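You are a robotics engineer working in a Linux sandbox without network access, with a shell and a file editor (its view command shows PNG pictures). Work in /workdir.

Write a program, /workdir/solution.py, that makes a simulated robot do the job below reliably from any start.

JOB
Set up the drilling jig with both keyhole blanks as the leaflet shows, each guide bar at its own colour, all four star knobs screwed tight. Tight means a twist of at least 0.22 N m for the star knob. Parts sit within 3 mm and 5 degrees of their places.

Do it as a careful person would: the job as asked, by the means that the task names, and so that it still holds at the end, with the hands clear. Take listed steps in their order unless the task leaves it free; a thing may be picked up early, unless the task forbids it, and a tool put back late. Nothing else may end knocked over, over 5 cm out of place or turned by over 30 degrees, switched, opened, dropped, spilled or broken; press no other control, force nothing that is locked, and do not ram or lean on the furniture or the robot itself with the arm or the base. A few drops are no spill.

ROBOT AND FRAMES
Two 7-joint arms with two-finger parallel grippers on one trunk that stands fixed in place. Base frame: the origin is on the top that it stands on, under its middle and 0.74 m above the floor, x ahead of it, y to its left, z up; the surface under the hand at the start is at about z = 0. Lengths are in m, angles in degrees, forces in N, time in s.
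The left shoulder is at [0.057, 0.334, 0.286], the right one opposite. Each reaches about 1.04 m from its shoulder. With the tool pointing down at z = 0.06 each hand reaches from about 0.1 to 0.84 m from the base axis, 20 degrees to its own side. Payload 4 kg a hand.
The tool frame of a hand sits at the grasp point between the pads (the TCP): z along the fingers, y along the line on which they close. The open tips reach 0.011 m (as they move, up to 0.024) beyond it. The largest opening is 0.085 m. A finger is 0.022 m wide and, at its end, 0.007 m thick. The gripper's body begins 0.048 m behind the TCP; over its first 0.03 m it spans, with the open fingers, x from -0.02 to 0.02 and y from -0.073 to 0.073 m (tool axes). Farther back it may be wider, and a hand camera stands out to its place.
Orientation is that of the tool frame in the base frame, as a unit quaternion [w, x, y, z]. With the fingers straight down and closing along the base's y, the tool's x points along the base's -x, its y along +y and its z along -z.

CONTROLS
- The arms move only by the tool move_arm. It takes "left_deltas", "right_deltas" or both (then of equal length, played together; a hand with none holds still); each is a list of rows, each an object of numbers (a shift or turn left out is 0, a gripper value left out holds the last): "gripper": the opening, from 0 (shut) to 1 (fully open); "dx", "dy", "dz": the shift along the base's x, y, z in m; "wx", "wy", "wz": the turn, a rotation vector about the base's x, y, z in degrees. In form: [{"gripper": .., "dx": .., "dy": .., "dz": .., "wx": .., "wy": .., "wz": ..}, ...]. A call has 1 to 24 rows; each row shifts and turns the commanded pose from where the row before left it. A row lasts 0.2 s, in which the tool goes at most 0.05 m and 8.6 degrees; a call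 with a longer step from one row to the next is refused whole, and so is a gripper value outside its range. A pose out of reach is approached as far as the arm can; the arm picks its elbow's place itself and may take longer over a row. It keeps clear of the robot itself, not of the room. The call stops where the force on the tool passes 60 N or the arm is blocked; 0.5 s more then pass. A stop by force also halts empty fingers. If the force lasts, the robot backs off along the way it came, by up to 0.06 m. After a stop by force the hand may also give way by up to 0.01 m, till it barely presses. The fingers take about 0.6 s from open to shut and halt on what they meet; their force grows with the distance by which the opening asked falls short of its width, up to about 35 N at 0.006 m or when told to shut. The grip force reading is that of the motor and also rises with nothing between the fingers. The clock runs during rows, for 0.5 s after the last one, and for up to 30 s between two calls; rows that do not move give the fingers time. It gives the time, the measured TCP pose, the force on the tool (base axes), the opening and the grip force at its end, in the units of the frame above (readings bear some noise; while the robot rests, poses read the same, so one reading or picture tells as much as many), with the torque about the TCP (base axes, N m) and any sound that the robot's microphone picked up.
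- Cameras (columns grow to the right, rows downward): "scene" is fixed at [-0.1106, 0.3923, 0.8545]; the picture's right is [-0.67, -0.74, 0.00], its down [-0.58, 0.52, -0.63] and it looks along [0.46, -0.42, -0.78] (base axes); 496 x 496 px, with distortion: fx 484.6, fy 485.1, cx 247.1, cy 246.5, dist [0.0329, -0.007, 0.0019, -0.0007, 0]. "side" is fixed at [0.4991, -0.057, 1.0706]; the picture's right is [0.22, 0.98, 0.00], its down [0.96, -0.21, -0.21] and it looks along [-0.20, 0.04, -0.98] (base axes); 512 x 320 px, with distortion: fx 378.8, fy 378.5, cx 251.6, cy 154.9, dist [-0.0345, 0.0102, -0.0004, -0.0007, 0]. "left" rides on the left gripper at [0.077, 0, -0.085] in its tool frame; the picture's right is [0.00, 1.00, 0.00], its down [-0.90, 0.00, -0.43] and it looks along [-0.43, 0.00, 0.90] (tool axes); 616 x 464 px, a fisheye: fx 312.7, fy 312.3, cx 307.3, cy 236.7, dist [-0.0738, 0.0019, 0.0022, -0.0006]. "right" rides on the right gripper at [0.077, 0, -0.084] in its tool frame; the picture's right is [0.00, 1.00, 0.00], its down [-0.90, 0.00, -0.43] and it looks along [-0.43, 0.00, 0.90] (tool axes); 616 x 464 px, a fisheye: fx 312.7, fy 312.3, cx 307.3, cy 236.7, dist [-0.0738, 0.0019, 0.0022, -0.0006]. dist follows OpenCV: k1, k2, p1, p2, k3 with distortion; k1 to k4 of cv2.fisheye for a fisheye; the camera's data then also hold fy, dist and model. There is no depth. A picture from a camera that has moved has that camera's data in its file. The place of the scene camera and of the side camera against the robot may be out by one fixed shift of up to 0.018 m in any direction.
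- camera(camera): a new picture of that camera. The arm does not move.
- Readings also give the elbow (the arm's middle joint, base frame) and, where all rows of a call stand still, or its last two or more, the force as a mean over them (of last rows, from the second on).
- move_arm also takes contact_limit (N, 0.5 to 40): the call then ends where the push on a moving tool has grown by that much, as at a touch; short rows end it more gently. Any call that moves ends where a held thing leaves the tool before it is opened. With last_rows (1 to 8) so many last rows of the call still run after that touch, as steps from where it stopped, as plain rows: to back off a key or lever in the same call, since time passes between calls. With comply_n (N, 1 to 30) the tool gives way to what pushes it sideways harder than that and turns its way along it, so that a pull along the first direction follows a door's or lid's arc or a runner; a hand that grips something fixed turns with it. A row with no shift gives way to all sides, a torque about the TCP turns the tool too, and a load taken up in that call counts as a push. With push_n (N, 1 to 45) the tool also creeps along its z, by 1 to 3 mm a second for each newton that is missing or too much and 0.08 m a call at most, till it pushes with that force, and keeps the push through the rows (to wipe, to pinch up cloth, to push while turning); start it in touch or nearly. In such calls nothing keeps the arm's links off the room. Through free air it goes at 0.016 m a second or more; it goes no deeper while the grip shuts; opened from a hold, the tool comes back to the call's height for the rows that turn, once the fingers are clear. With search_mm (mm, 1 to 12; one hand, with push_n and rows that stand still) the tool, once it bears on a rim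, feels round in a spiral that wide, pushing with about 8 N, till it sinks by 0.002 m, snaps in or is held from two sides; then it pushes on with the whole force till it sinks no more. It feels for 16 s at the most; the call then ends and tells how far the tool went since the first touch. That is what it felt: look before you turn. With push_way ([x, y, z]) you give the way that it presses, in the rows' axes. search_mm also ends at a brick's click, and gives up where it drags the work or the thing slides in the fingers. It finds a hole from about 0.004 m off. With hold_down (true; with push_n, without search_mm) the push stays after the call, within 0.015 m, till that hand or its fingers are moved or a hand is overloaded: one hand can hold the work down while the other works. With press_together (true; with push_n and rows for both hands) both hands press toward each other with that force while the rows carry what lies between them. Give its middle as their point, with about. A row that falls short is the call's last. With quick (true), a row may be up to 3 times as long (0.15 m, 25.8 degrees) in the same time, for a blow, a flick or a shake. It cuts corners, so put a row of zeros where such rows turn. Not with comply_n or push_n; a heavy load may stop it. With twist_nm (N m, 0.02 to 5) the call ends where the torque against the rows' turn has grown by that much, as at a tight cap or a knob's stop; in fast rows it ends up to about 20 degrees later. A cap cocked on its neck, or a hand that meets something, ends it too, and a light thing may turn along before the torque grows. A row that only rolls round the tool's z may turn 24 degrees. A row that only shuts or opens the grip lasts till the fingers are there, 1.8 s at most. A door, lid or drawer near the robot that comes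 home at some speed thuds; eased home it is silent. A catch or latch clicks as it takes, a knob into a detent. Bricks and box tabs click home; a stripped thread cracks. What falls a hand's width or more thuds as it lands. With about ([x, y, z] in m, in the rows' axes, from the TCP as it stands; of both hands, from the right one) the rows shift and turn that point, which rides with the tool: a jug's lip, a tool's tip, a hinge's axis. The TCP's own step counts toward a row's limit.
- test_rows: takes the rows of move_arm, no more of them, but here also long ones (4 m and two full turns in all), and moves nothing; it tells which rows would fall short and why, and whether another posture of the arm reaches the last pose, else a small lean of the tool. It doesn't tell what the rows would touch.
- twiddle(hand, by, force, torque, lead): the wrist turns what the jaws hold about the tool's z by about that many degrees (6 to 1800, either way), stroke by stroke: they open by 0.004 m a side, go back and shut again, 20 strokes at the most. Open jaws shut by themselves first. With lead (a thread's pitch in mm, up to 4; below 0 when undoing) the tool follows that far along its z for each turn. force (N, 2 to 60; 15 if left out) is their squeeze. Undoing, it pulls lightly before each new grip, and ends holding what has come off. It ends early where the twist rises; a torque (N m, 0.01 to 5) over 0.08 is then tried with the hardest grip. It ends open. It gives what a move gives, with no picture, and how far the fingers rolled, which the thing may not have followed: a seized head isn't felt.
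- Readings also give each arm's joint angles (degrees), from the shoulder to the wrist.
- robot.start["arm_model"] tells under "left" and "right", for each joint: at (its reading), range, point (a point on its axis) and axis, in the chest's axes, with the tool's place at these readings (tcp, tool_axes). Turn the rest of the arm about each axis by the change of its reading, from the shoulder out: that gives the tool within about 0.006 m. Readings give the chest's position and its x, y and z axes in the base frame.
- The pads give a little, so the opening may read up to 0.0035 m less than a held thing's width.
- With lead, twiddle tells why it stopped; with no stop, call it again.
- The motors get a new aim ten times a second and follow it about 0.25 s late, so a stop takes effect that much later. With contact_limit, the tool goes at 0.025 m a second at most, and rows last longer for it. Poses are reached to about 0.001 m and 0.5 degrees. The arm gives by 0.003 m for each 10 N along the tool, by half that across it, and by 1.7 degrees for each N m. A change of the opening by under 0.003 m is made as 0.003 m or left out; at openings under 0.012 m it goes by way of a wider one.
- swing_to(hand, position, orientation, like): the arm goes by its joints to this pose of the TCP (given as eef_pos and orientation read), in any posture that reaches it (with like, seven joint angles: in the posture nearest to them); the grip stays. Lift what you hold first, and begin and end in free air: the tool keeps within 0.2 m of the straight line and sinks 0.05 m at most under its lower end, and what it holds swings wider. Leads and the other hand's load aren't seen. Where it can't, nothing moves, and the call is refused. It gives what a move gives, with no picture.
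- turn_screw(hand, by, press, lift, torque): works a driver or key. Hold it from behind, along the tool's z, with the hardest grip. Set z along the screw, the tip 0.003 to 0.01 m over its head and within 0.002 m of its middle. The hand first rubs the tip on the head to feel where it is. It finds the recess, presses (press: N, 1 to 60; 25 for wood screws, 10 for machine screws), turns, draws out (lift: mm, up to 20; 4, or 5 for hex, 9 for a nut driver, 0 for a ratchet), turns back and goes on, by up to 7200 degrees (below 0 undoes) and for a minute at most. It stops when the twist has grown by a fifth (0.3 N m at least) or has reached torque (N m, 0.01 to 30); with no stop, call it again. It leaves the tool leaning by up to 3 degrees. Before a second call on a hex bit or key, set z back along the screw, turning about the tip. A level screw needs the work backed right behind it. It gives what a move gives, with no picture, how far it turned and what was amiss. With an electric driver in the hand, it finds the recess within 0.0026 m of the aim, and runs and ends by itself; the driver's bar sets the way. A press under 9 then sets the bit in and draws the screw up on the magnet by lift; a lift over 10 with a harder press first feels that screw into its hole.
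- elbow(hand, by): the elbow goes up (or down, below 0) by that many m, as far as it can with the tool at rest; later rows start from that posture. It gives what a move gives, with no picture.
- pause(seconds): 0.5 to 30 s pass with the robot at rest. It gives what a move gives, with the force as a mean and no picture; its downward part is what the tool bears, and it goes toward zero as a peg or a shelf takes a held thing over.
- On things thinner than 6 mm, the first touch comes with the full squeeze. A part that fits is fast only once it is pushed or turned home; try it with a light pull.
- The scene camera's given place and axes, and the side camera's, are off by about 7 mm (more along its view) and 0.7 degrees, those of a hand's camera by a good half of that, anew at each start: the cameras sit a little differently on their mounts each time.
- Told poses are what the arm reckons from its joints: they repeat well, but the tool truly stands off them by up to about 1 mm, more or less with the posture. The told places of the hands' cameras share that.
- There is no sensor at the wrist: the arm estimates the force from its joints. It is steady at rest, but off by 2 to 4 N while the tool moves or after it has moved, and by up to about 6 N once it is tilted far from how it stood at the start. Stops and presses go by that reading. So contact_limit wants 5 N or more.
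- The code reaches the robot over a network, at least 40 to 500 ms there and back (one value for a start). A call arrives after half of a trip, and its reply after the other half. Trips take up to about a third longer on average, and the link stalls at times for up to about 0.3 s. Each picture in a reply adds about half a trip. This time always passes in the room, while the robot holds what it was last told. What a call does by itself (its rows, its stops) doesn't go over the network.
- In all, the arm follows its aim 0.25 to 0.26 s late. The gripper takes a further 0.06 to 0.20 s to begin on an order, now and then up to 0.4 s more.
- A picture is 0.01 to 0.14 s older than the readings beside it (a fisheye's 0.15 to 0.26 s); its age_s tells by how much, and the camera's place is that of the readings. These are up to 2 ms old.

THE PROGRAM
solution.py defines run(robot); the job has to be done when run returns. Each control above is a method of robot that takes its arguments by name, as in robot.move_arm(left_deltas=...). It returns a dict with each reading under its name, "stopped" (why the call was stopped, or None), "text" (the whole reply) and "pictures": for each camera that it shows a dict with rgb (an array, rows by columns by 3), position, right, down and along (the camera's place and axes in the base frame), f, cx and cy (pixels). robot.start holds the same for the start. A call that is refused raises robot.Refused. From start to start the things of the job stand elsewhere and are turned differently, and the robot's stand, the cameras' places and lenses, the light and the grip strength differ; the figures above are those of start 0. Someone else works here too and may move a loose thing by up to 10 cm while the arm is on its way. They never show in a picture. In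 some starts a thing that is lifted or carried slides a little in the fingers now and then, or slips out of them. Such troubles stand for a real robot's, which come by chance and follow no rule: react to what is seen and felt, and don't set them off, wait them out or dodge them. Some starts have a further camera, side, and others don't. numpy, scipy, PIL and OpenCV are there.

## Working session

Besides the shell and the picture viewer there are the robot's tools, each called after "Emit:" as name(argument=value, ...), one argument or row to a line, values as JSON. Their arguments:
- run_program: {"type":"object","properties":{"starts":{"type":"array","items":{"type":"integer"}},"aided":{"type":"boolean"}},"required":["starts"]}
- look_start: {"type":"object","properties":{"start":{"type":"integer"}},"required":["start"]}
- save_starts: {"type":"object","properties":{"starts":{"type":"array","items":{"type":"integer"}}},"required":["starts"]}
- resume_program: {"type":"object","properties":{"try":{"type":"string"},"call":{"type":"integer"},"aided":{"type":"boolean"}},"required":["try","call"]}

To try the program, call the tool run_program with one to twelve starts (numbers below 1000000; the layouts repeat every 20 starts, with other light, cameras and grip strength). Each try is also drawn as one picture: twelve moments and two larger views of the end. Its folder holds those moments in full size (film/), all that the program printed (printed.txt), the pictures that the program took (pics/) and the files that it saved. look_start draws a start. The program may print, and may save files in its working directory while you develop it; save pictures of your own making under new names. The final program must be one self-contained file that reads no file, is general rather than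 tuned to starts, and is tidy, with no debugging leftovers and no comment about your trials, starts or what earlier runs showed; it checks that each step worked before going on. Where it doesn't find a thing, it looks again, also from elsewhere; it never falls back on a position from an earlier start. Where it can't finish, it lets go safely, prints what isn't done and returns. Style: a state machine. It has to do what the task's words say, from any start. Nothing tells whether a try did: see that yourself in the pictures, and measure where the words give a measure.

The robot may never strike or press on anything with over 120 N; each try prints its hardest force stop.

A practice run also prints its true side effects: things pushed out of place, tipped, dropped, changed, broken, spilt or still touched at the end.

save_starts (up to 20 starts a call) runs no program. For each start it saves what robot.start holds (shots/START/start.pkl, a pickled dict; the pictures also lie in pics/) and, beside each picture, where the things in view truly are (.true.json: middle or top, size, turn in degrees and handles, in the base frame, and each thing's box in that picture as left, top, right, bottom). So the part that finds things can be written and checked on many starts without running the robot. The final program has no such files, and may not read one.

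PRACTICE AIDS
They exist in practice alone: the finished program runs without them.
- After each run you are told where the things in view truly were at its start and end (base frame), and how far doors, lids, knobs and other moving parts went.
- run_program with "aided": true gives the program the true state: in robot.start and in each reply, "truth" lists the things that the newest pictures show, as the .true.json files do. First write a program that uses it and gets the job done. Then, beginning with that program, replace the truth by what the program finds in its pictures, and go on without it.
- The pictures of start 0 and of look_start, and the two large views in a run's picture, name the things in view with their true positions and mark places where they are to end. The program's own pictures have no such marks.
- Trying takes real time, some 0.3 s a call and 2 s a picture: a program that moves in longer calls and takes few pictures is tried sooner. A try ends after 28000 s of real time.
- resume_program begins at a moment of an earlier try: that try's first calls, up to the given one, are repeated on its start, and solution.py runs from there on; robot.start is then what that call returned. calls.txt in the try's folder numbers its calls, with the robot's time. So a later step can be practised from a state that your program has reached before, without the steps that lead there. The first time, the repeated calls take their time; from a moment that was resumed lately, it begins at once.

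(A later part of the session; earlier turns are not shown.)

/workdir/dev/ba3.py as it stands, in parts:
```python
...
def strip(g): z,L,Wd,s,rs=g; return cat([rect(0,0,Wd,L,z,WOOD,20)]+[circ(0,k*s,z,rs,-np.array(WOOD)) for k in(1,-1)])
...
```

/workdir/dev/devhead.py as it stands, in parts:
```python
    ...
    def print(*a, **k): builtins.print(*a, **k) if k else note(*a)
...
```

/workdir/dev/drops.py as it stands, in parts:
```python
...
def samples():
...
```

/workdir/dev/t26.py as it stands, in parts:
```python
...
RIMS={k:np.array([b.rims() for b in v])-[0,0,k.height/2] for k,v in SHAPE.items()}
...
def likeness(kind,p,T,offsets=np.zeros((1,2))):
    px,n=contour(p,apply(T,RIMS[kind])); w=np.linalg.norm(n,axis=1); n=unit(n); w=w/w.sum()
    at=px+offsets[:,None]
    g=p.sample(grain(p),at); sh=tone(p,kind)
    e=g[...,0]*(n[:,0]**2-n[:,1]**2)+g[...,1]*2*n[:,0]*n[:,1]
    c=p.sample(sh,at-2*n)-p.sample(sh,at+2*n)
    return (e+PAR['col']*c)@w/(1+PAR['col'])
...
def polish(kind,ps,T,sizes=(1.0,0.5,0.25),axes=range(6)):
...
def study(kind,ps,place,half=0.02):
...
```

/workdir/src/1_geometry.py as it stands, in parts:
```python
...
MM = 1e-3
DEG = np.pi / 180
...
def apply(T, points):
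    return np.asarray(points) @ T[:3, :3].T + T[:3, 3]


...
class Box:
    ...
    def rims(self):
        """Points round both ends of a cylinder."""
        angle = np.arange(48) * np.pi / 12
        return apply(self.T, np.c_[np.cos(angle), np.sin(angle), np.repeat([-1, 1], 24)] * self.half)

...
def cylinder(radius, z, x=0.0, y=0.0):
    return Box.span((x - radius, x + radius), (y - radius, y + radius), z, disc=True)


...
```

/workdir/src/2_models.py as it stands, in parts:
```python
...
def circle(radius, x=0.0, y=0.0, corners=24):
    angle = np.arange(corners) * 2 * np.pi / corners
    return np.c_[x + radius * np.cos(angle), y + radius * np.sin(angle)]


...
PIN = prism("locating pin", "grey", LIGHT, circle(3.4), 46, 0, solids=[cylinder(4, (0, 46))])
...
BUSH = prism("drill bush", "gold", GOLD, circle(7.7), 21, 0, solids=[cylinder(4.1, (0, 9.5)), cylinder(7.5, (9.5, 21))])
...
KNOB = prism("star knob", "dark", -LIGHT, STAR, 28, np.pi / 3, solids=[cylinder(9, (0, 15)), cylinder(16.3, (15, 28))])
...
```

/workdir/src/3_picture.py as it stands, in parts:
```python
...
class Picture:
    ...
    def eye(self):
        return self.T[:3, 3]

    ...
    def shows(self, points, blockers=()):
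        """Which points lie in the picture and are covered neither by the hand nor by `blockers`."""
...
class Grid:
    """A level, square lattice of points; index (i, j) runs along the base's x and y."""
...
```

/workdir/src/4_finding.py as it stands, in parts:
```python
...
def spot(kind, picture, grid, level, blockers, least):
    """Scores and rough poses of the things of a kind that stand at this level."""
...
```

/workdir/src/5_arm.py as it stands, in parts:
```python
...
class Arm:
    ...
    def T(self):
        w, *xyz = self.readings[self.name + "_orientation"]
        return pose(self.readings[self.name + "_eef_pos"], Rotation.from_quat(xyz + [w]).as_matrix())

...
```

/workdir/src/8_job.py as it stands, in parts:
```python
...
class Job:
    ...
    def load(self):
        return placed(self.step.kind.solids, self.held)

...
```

```bash
cd /workdir; OMP_NUM_THREADS=1 python3 dev/t26.py knob
```

```text
8 near 3 0.67 0.71 err [-2.6 -2.5 1.1] z 15.1 tilt 177/ rival 0.49 t177 z24 2.4s
9 near 3 0.38 0.64 err [0.2 -1.2 5.7] z 19.7 tilt 88/ rival 0.42 t88 z20 2.2s
10 near 3 0.49 0.83 err [-2.0 0.8 0.2] z 14.2 tilt 70/ rival 0.62 t75 z21 2.1s
12 plate 2 0.64 0.84 err [4.2 8.5 17.8] z 31.8 tilt 177/ rival 0.79 t174 z24 1.3s
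24 near 3 0.38 0.67 err [3.0 0.7 1.4] z 15.4 tilt 177/ rival 0.62 t6 z0 2.2s
25 near 3 0.50 0.83 err [-0.4 -0.1 0.4] z 14.4 tilt 68/ rival 0.65 t73 z22 2.3s
26 near 3 0.49 0.83 err [-1.9 -0.2 1.1] z 15.1 tilt 90/ rival 0.48 t84 z25 2.1s
28 plate 3 0.15 0.24 err [4.7 -13.5 10.2] z 24.2 tilt 70/ rival 0.22 t103 z12 2.1s
38 near 3 0.47 0.89 err [-0.1 0.4 1.0] z 15.0 tilt 3/ rival 0.85 t173 z29 2.4s
39 near 3 0.40 0.81 err [-0.5 -3.3 1.7] z 15.7 tilt 179/ rival 0.41 t6 z16 3.0s
40 near 3 0.54 0.84 err [-1.0 0.9 2.1] z 16.1 tilt 70/ rival 0.42 t90 z21 2.2s
42 plate 3 0.28 0.45 err [-15.8 15.8 20.2] z 34.2 tilt 91/ rival 0.34 t84 z31 2.0s
54 near 3 0.50 0.61 err [-0.4 -0.1 -1.6] z 12.4 tilt 94/ rival 0.55 t75 z24 2.3s
55 near 3 0.82 0.91 err [-1.5 2.1 -0.0] z 14.0 tilt 3/ rival 0.80 t176 z29 2.0s
56 near 3 0.40 0.69 err [0.6 -4.4 2.2] z 16.2 tilt 75/ rival 0.40 t91 z18 1.9s
69 near 3 0.45 0.74 err [-2.6 -0.3 1.5] z 15.5 tilt 69/ rival 0.43 t91 z26 2.7s
70 near 3 0.37 0.54 err [-0.5 2.7 9.9] z 23.9 tilt 95/ rival 0.50 t98 z17 2.2s
72 plate 3 0.24 0.27 err [-4.6 -17.0 1.7] z 15.7 tilt 83/ rival 0.20 t85 z26 2.1s
78 near 3 0.38 0.57 err [0.0 -1.9 9.1] z 23.1 tilt 82/ rival 0.50 t92 z13 2.2s
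79 near 3 0.38 0.65 err [-2.4 5.5 2.2] z 16.2 tilt 98/ rival 0.48 t100 z22 2.1s
80 near 3 0.39 0.43 err [1.6 -5.4 1.7] z 15.7 tilt 89/ rival 0.37 t19 z17 2.0s
82 plate 3 0.36 0.56 err [2.5 9.1 21.0] z 35.0 tilt 88/ rival 0.34 t92 z28 2.2s
```

View /tmp/knob.png

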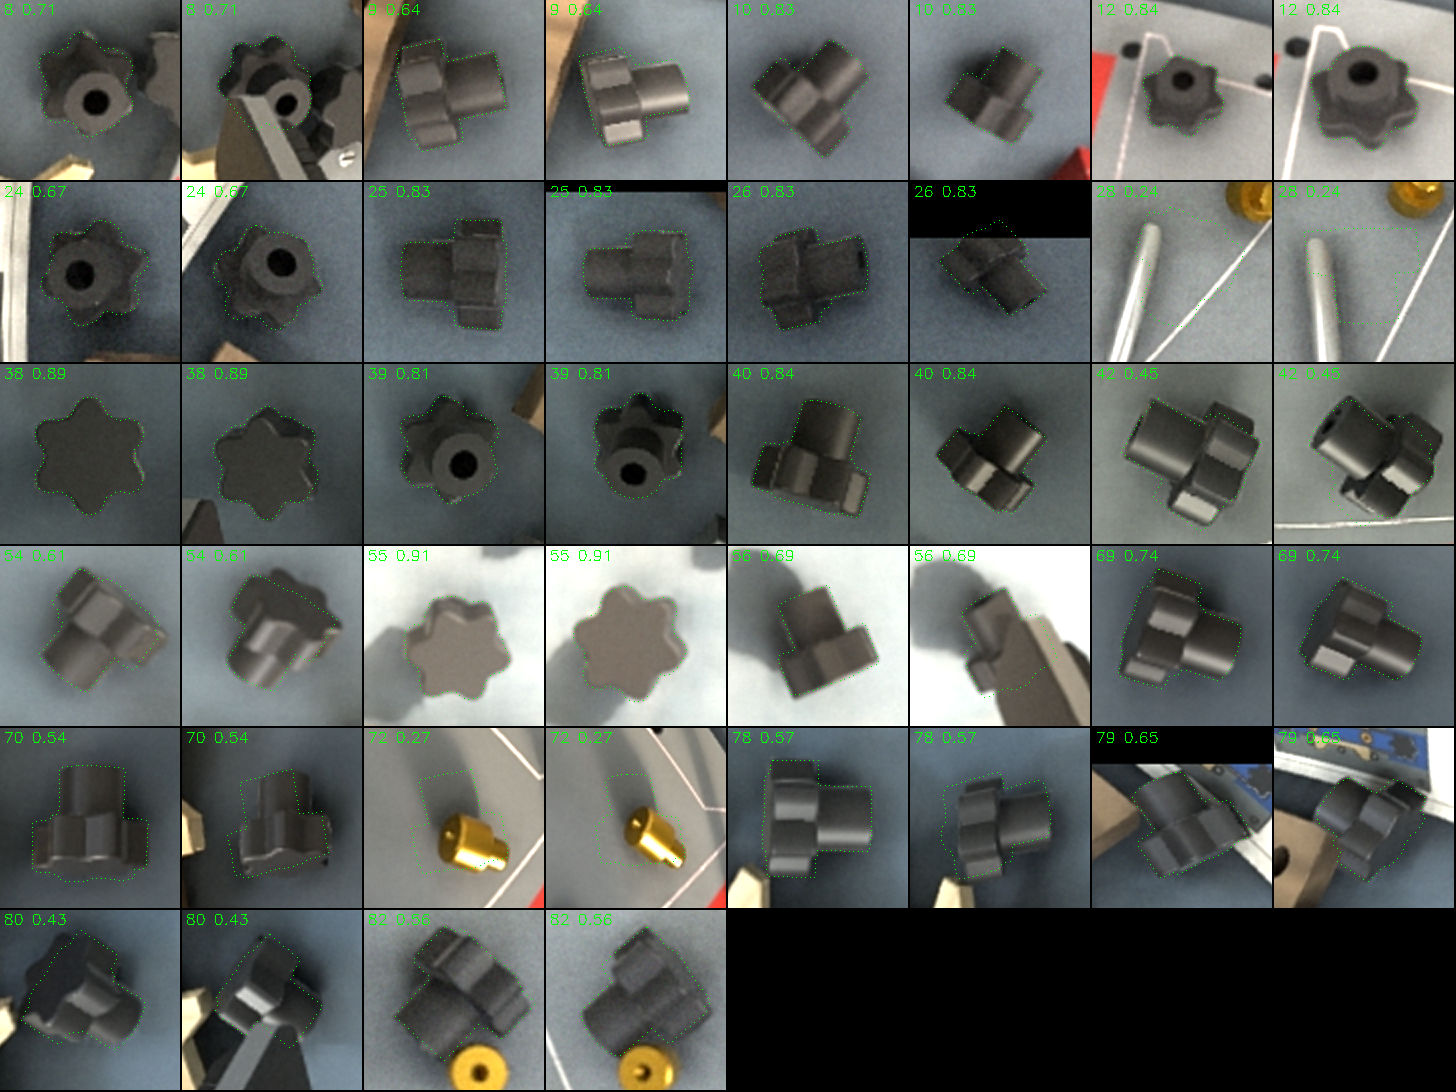

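```bash
cd /workdir; cat > dev/t27.py <<'E'
import sys;sys.path.insert(0,'dev')
import t26
from t26 import *
A=samples()
def knob(v):
    hub,hh,core,lr,ld,H=v
    b=[cylinder(hub,(0,hh)),cylinder(core,(hh,H))]+[cylinder(lr,(hh,H),x,y) for x,y in circle(ld,corners=6)]
    return np.array([x.rims() for x in b])-[0,0,0.014]
def bush(v):
    sr,hh,hr,c,cs=v
    b=[cylinder(sr,(cs,hh)),cylinder(sr-cs,(0,hh)),cylinder(hr,(hh,21-c)),cylinder(hr-c,(hh,21))]
    return np.array([x.rims() for x in b])-[0,0,0.0105]
def pin(v):
    r,c,cr=v
    return np.array([x.rims() for x in [cylinder(r,(c,46-c)),cylinder(cr,(0,46))]])-[0,0,0.023]
kind,f,v,ids={'knob':(KNOB,knob,[9,15,12.6,4.3,12,28],[8,10,12,24,25,38,39,40,55,69]),'bush':(BUSH,bush,[4.1,9.5,7.8,0.5,0.8],[7,11,21,22,23,27,36,37,41,52,53,66,71,77]),'pin':(PIN,pin,[4,1.5,3],[2,4,16,34,46,48,50,65,63,33])}[sys.argv[1]]
D=[]
for i in ids:
    s=A[i]; ps=[pic(s['run'],x) for x in s['files']]
    c=spot(KNOB,ps[0],Grid(s['place'],0.1,MM),0.0,[],0.25)[0][1][:3,3]+[0,0,.014] if kind is KNOB else np.array(s['truth']['centre'])
    ps=[p for p in ps if p.shows(c[None])[0]]; D.append([ps,study(kind,ps,c,0.012)[0][1]])
v=np.array(v,float)
def tot(v):
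    RIMS[kind]=f(v); return np.mean([likeness(kind,p,T)[0] for ps,T in D for p in ps])
for it in range(4):
    for size in (0.5,0.25):
        for k in range(len(v)):
            v=max([v+d*size*np.eye(len(v))[k] for d in (0,1,-1,2,-2)],key=tot)
    print(v,tot(v),flush=True)
    for d in D: d[1]=polish(kind,d[0],d[1],(0.5,0.25))[1]
print([(round(np.arccos(T[2,2])/DEG),round(T[2,3]*1e3,1),round(apply(T,RIMS[kind])[...,2].min()*1e3,1)) for _,T in D])
E
export OMP_NUM_THREADS=1; (python3 dev/t27.py knob > /tmp/o1 2>&1 & (python3 dev/t27.py bush; python3 dev/t27.py pin) > /tmp/o2 2>&1; wait); cat /tmp/o1 /tmp/o2 | sed 's/np.float64//g'
```

```text
[ 9.   16.   13.35  4.3  12.   28.  ] 0.8142017600562033
[ 9.   16.25 13.35  4.3  12.   28.  ] 0.842309622114057
[ 9.   16.25 13.35  4.3  12.   28.  ] 0.8470813546359844
[ 9.   16.25 13.35  4.3  12.   28.  ] 0.8470813546359844
[(179, (16.4), (2.0)), (71, (14.2), (0.7)), (177, (28.9), (14.1)), (177, (15.7), (1.0)), (68, (13.7), (0.2)), (6, (15.4), (0.5)), (179, (15.7), (1.4)), (70, (15.2), (2.0)), (2, (14.5), (0.2)), (68, (15.0), (1.4))]
[4.6  9.75 7.55 1.   0.8 ] 0.9834926158499361
[4.6  9.75 7.55 1.   0.8 ] 0.9926535005518873
[4.6  9.75 7.55 1.   0.8 ] 0.9926535005518873
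[4.6  9.75 7.55 1.   0.8 ] 0.9926535005518873
[(90, (8.4), (0.8)), (87, (25.9), (18.3)), (80, (8.7), (1.2)), (98, (8.7), (-0.0)), (176, (11.5), (0.6)), (176, (28.6), (17.7)), (90, (7.6), (0.1)), (90, (8.4), (0.8)), (85, (25.7), (18.2)), (93, (8.6), (0.5)), (88, (8.0), (0.5)), (100, (10.0), (0.9)), (88, (26.1), (18.6)), (75, (9.4), (1.9))]
[3.5  1.25 3.  ] 0.9423105431166745
[3.5  1.25 3.  ] 0.9566418406335512
[3.5  1.25 3.  ] 0.9567946860530602
[3.5  1.25 3.  ] 0.9567946860530602
[(91, (4.0), (0.0)), (92, (4.6), (0.2)), (90, (23.2), (19.6)), (88, (23.2), (19.2)), (92, (5.5), (1.4)), (87, (5.6), (0.9)), (90, (25.1), (21.5)), (92, (24.4), (20.2)), (0, (24.1), (1.1)), (1, (43.0), (20.0))]
```

```bash
cd /workdir; python3 - <<'E'
import glob,re
import numpy as np
for f in sorted(glob.glob('runs/01[2-9]_*/notes.txt')):
    step=''
    for l in open(f):
        if l.startswith('=='): step=l.strip()
        m=re.search(r'held \[(.*?)\]\[(.*?)\] ([\d.]+) (\d+) open ([\d.]+)',l)
        if m and any(k in step for k in ('strip','blank','bar')):
            t=np.array(m[1].split(),float); r=np.array(m[2].split(),float)
            if 'blank' in step and f>'runs/019' or abs(t).max()>2.2 or abs(r).max()>1.5 or float(m[3])<0.6: print(f[5:16],step[:22],t,r,m[3],m[4],m[5])
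        if 'blank' in step and 'check' in l and f>'runs/019': print('      ',l.strip())
E
grep -l "left the fingers" runs/*/notes.txt runs/*/printed.txt 2>/dev/null | head -20
```

```text
019_start20 == 8 keyhole blank cal [-0.   2.2  1.2] [-0.3 -0.2  0.7] 0.85 82 36.0
       check [0.2 0.2 -0.6][-0.0 -0.1 0.1] 0.91 132
019_start20 == 9 keyhole blank cal [ 1.5  1.5 -0.3] [-0.3  0.6 -0. ] 0.73 85 36.0
       check [1.0 0.5 -0.8][-0.0 -0.1 -0.6] 0.93 134
019_start21 == 8 keyhole blank cal [ 0.3 -1.5  0.7] [ 0.3 -0.   0.3] 0.88 67 36.1
       check [0.6 -0.0 -0.6][-0.0 0.0 -0.4] 0.92 128
019_start21 == 9 keyhole blank cal [ 0.2 -1.5 -0.3] [ 0.3 -0.2 -0.2] 0.88 68 36.1
       check [0.2 -0.3 -1.0][0.0 -0.0 0.1] 0.93 128
019_start22 == 8 keyhole blank cal [ 1.  -1.2  1.2] [ 0.3 -0.6  0.6] 0.85 67 36.0
       check [0.1 0.4 -0.6][-0.0 0.1 -0.2] 0.83 126
019_start22 == 9 keyhole blank cal [ 0.3  0.1 -0.9] [ 0.2 -0.9  0.5] 0.52 84 36.0
       check [2.8 -2.5 -0.9][-0.0 -0.1 0.0] 0.87 135
       check [2.7 -2.3 -1.2][0.0 0.0 0.1] 0.95 167
019_start23 == 8 keyhole blank cal [ 0.7 -1.5  0.3] [ 0.3 -0.4  0.6] 0.90 81 36.0
       check [-0.1 -0.4 -0.5][0.0 -0.0 -0.2] 0.90 125
019_start23 == 9 keyhole blank cal [0.2 1.2 0.1] [-0.1 -0.5  0.3] 0.88 86 36.0
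       check [0.6 0.5 -0.6][-0.0 -0.1 0.1] 0.94 134
019_start24 == 7 backing strip cal [1.3 0.3 1. ] [-0.  -0.6  0.3] 0.47 135 30.0
019_start24 == 8 keyhole blank cal [0.3 1.9 0.1] [-0.4 -0.3 -0.3] 0.88 76 36.0
       check [1.2 -0.7 -0.5][0.0 0.0 0.3] 0.96 122
019_start24 == 9 keyhole blank cal [ 0.1 -1.1  0.5] [ 0.2 -0.3 -0.4] 0.86 74 36.0
       check [0.7 0.1 -0.9][0.0 -0.0 -0.3] 0.89 129
019_start25 == 8 keyhole blank cal [-0.  -1.6  0. ] [0.3 0.1 0.4] 0.93 80 36.0
       check [1.0 0.1 -0.3][0.0 0.0 -0.2] 0.89 123
019_start25 == 9 keyhole blank cal [-0.3  0.8 -0.5] [-0.2  0.2 -0.1] 0.61 85 36.0
       check [0.9 0.5 -0.4][0.0 -0.0 -0.8] 0.91 132
019_start27 == 7 backing strip cal [0.3 0.8 2.6] [-0.1 -0.6  0. ] 0.71 114 30.1
019_start27 == 8 keyhole blank cal [ 0.4 -2.2  1. ] [ 0.5 -0.3 -0.2] 0.81 73 35.8
       check [-0.1 -0.7 -0.7][0.0 -0.0 0.0] 0.89 127
019_start27 == 9 keyhole blank cal [0.1 2.  0.2] [-0.4 -0.2 -0.3] 0.86 71 35.8
       check [0.6 -1.3 -0.6][0.0 0.1 0.1] 0.92 121
019_start28 == 8 keyhole blank cal [1.6 1.7 0.1] [-0.3 -0.4  0.2] 0.85 82 36.0
       check [0.3 -0.6 -0.5][0.0 0.1 0.2] 0.89 123
019_start28 == 9 keyhole blank cal [ 1.5 -1.8 -0.4] [ 0.5 -0.6  0.8] 0.90 81 35.5
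       check [0.9 0.4 -0.8][-0.0 0.1 -0.5] 0.93 125
019_start29 == 8 keyhole blank cal [0.1 0.9 0.2] [-0.2 -0.3  0.2] 0.86 85 36.1
       check [0.9 0.2 -0.5][-0.0 -0.0 0.2] 0.90 134
019_start29 == 9 keyhole blank cal [ 0.2 -1.4  0.9] [ 0.3 -0.2  0.1] 0.91 70 36.1
       check [0.8 0.8 -1.0][0.0 -0.1 0.0] 0.91 126
019_start29 == 10 red guide bar ca [ 0.2 -0.2 -0.4] [0.  0.6 0.3] 0.59 150 23.9
019_start30 == 8 keyhole blank cal [0.4 1.7 0.6] [-0.4 -0.4 -0.1] 0.89 79 36.0
       check [0.4 0.2 -0.2][0.0 0.1 0.3] 0.92 124
019_start30 == 9 keyhole blank cal [-0.2  1.1  0.9] [ 0.1 -0.7  0.8] 0.89 84 36.0
       check [0.6 0.1 -0.7][-0.0 -0.0 -0.1] 0.93 131
019_start31 == 8 keyhole blank cal [0.3 1.4 0.4] [-0.3 -0.3  0.6] 0.88 84 35.9
       check [0.9 0.2 -0.2][-0.0 -0.0 -0.3] 0.88 130
019_start31 == 9 keyhole blank cal [-0.  -1.9  0.7] [ 0.3 -0.5 -0.6] 0.91 78 35.9
       check [1.2 -0.0 -0.8][0.0 -0.1 -0.2] 0.92 126
runs/019_start21/notes.txt
runs/019_start24/notes.txt
runs/019_start25/notes.txt
runs/019_start26/notes.txt
runs/019_start28/notes.txt
runs/019_start30/notes.txt
runs/019_start31/notes.txt
runs/016_start1/printed.txt
runs/016_start7/printed.txt
runs/016_start8/printed.txt
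```

```bash
cd /workdir; ls runs/019_start20 | head -40; grep -A4 "== [89] " runs/019_start2[01]/notes.txt | grep -E "plan|held" | cut -c1-200; python3 - <<'E'
import json,glob
t=json.load(open(glob.glob('shots/0/pics/*side*.true.json')[0]))
for x in (t if isinstance(t,list) else t.get('things',t)): print(str(x)[:330])
E
cat dev/devhead.py dev/devtail.py build.py
```

```text
cal.pkl
calls.txt
ck00.pkl
ck01.pkl
ck02.pkl
ck03.pkl
ck04.pkl
ck05.pkl
ck06.pkl
ck07.pkl
ck08.pkl
ck09.pkl
ck10.pkl
ck11.pkl
ck12.pkl
ck13.pkl
ck14.pkl
ck15.pkl
ck16.pkl
ck17.pkl
ck18.pkl
ck19.pkl
ck20.pkl
film
film.png
log.txt
notes.txt
pics
printed.txt
solution.py
runs/019_start20/notes.txt-   plan left cost 0.6 grip [-4.2 -25.9 26.8][-0.0 -0.0 -5.0]
runs/019_start20/notes.txt-   plan left cost 2.6 grip [-5.8 -25.7 28.4][-0.4 -10.0 -5.0]
runs/019_start21/notes.txt-   plan right cost 1.7 grip [-4.2 -25.9 26.8][0.0 -0.0 175.0]
runs/019_start21/notes.txt-   plan right cost 1.1 grip [-4.2 25.9 26.8][0.0 -0.0 5.0]
{'name': 'locating pin', 'centre': [0.462, 0.111, 0.028], 'size': [0.008, 0.008, 0.046], 'yaw': -90.0, 'tilt': 0, 'foot_top_z': [0.005, 0.051]}
{'name': 'locating pin', 'centre': [0.462, 0.075, 0.028], 'size': [0.008, 0.008, 0.046], 'yaw': -90.0, 'tilt': 0, 'foot_top_z': [0.005, 0.051]}
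{'name': 'locating pin', 'centre': [0.462, 0.039, 0.028], 'size': [0.008, 0.008, 0.046], 'yaw': -90.0, 'tilt': 0, 'foot_top_z': [0.005, 0.051]}
{'name': 'locating pin', 'centre': [0.498, 0.111, 0.028], 'size': [0.008, 0.008, 0.046], 'yaw': -90.0, 'tilt': 0, 'foot_top_z': [0.005, 0.051]}
{'name': 'locating pin', 'centre': [0.498, 0.075, 0.028], 'size': [0.008, 0.008, 0.046], 'yaw': -90.0, 'tilt': 0, 'foot_top_z': [0.005, 0.051]}
{'name': 'locating pin', 'centre': [0.498, 0.039, 0.028], 'size': [0.008, 0.008, 0.046], 'yaw': -90.0, 'tilt': 0, 'foot_top_z': [0.005, 0.051]}
{'name': 'backing strip', 'centre': [0.209, -0.243, 0.005], 'size': [0.19, 0.03, 0.01], 'yaw': 91.0, 'tilt': 0, 'foot_top_z': [0.0, 0.01], 'box': [133, 141, 177, 161]}
{'name': 'keyhole blank', 'centre': [0.3, 0.183, 0.023], 'size': [0.106, 0.16, 0.01], 'yaw': -90.0, 'tilt': 0, 'foot_top_z': [0.018, 0.028], 'box': [299, 116, 345, 177]}
{'name': 'blue guide bar', 'centre': [0.342, -0.25, 0.014], 'size': [0.19, 0.024, 0.029], 'yaw': -90.0, 'tilt': 0, 'foot_top_z': [0.0, 0.029], 'box': [135, 181, 207, 205]}
{'name': 'drill bush', 'centre': [0.414, 0.299, 0.011], 'size': [0.016, 0.016, 0.021], 'yaw': -158.0, 'tilt': 0, 'foot_top_z': [0.0, 0.021], 'box': [366, 173, 373, 179]}
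{'name': 'drill bush', 'centre': [0.437, -0.312, 0.011], 'size': [0.016, 0.016, 0.021], 'yaw': 65.0, 'tilt': 0, 'foot_top_z': [0.0, 0.021], 'box': [152, 229, 158, 235]}
{'name': 'backing strip', 'centre': [0.27, -0.265, 0.005], 'size': [0.19, 0.03, 0.01], 'yaw': -89.0, 'tilt': 0, 'foot_top_z': [0.0, 0.01], 'box': [128, 159, 188, 183]}
{'name': 'keyhole blank', 'centre': [0.3, 0.307, 0.023], 'size': [0.106, 0.16, 0.01], 'yaw': 90.0, 'tilt': 0, 'foot_top_z': [0.018, 0.028], 'box': [336, 106, 383, 167]}
{'name': 'red guide bar', 'centre': [0.39, -0.255, 0.014], 'size': [0.19, 0.024, 0.029], 'yaw': -90.0, 'tilt': 0, 'foot_top_z': [0.0, 0.029], 'box': [136, 199, 208, 223]}
{'name': 'drill bush', 'centre': [0.304, -0.213, 0.011], 'size': [0.016, 0.016, 0.021], 'yaw': -100.0, 'tilt': 0, 'foot_top_z': [0.0, 0.021], 'box': [179, 174, 185, 180]}
{'name': 'drill bush', 'centre': [0.561, -0.274, 0.011], 'size': [0.016, 0.016, 0.021], 'yaw': 125.0, 'tilt': 0, 'foot_top_z': [0.0, 0.021], 'box': [174, 272, 180, 278]}


# DEVTOOLS
import pickle, time, os
LOG = []
def note(*a): print(*a)
def quiet():
    global note, print
    import builtins
    f = open('notes.txt', 'w')
    def note(*a): builtins.print(*a, file=f, flush=True)
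    def print(*a, **k): builtins.print(*a, **k) if k else note(*a)
def mm(v): return '[' + ' '.join(f'{x * 1e3:.1f}' for x in np.ravel(v)) + ']'
def show(T): return mm(T[:3, 3]) + '[' + ' '.join(f'{x / DEG:.1f}' for x in rotation_between(np.eye(4), T)) + ']'
class Logged:
    def __init__(s, robot):
        s.r = robot; s.start = robot.start; s.Refused = robot.Refused; s.n = 0; s.f = open('log.txt', 'w')
    def __getattr__(s, name):
        def call(**k):
            s.n += 1
            d = {a: (f"{len(v)}rows " + ' '.join(f"{q}={sum(r.get(q, 0) for r in v) * (1e3 if q[0] == 'd' else 1):.1f}" for q in ROW_KEYS) + f" g={v[0].get('gripper')}" if a.endswith('deltas') else np.round(v, 3).tolist() if isinstance(v, (list, float)) else v) for a, v in k.items()}
            try: r = getattr(s.r, name)(**k)
            except s.Refused as e:
                print(s.n, name, d, 'REFUSED', e, file=s.f, flush=True); raise
            h = k.get('hand') or k.get('camera') or ('left' if 'left_deltas' in k else 'right' if 'right_deltas' in k else getattr(s, '__dict__').get('h', 'left')); s.h = h
            if name not in ('pause', 'camera') and h + '_eef_pos' in r:
                extra = ' | '.join(l for l in r['text'].split('\n') if not l.split(':')[0].strip() in r and l.strip())
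                print(s.n, f"t={r['clock']}", name, d, '->', mm(r[h + '_eef_pos']), 'F', r[h + '_wrist_force'], 'M', r[h + '_ft_torque'], 'open', r[h + '_opening'], 'q', r[h + '_joint angles'], extra, file=s.f, flush=True)
            elif name == 'camera': print(s.n, 'camera', h, file=s.f, flush=True)
            return r
        return call

def checkpoint(job, state):
    if state in (State.NEXT_STEP,) or SAVE_ALL:
        r = job.robot
        job.robot = job.cell.robot = None
        for a in job.cell.arms: a.robot = None
        album = job.album
        for p in album: p._classes = None
        try:
            s = job.sighting; job.sighting = None
            d = dict(n=r.n, state=state.name, todo=len(job.todo), plate=job.cell.plate, leaflets=[(b.T, b.half) for b in job.cell.leaflets],
                     arms={a.name: dict(mount=a.mount, grey=a.grey, plate=a.plate, parked=a.parked, calibrated=a.calibrated) for a in job.cell.arms},
                     arm=job.cell.arm.name, mount={a.name: a.mount for a in job.cell.arms}, grey={a.name: a.grey for a in job.cell.arms})
            pickle.dump(d, open('cal.pkl', 'wb')); pickle.dump(d, open(f'ck{len(LEAFLET_STEPS) - len(job.todo):02d}.pkl', 'wb'))
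        finally:
            job.robot = job.cell.robot = r; job.sighting = s
            for a in job.cell.arms: a.robot = r
SAVE_ALL = False

def run(robot):
    t0 = time.process_time()
    robot = Logged(robot); quiet()
    job = Job(robot)
    if RESUME:
        d = pickle.loads(RESUME); c = job.cell
        robot.n = d['n']; c.plate, c.leaflets = d['plate'], [Box(*b) for b in d['leaflets']]
        for a in c.arms:
            a.__dict__.update(d['arms'][a.name])
            if a.name == d['arm']: c.arm = a
        while len(job.todo) > d['todo']:
            s = job.todo.pop(0); c.jig = c.jig + placed(s.kind.solids, s.seat)
        job.run(State.SURVEY)
    else:
        job.run()
    import builtins; builtins.print('left', len(job.todo), 'cpu', round(time.process_time() - t0))
import sys,glob,re,pickle
src=''.join(open(f).read() for f in sorted(glob.glob('src/*.py')))
if sys.argv[1:]==['final']:
    out=''.join(l for l in src.splitlines(True) if not l.rstrip().endswith('# DEV'))
else:
    res=open(sys.argv[1],'rb').read() if sys.argv[1:] else None
    if res: print('resume at call',pickle.loads(res)['n'])
    out=src+open('dev/devhead.py').read()+f'RESUME = {res!r}\n'+open('dev/devtail.py').read()
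compile(out,'solution.py','exec'); open('solution.py','w').write(out)
```

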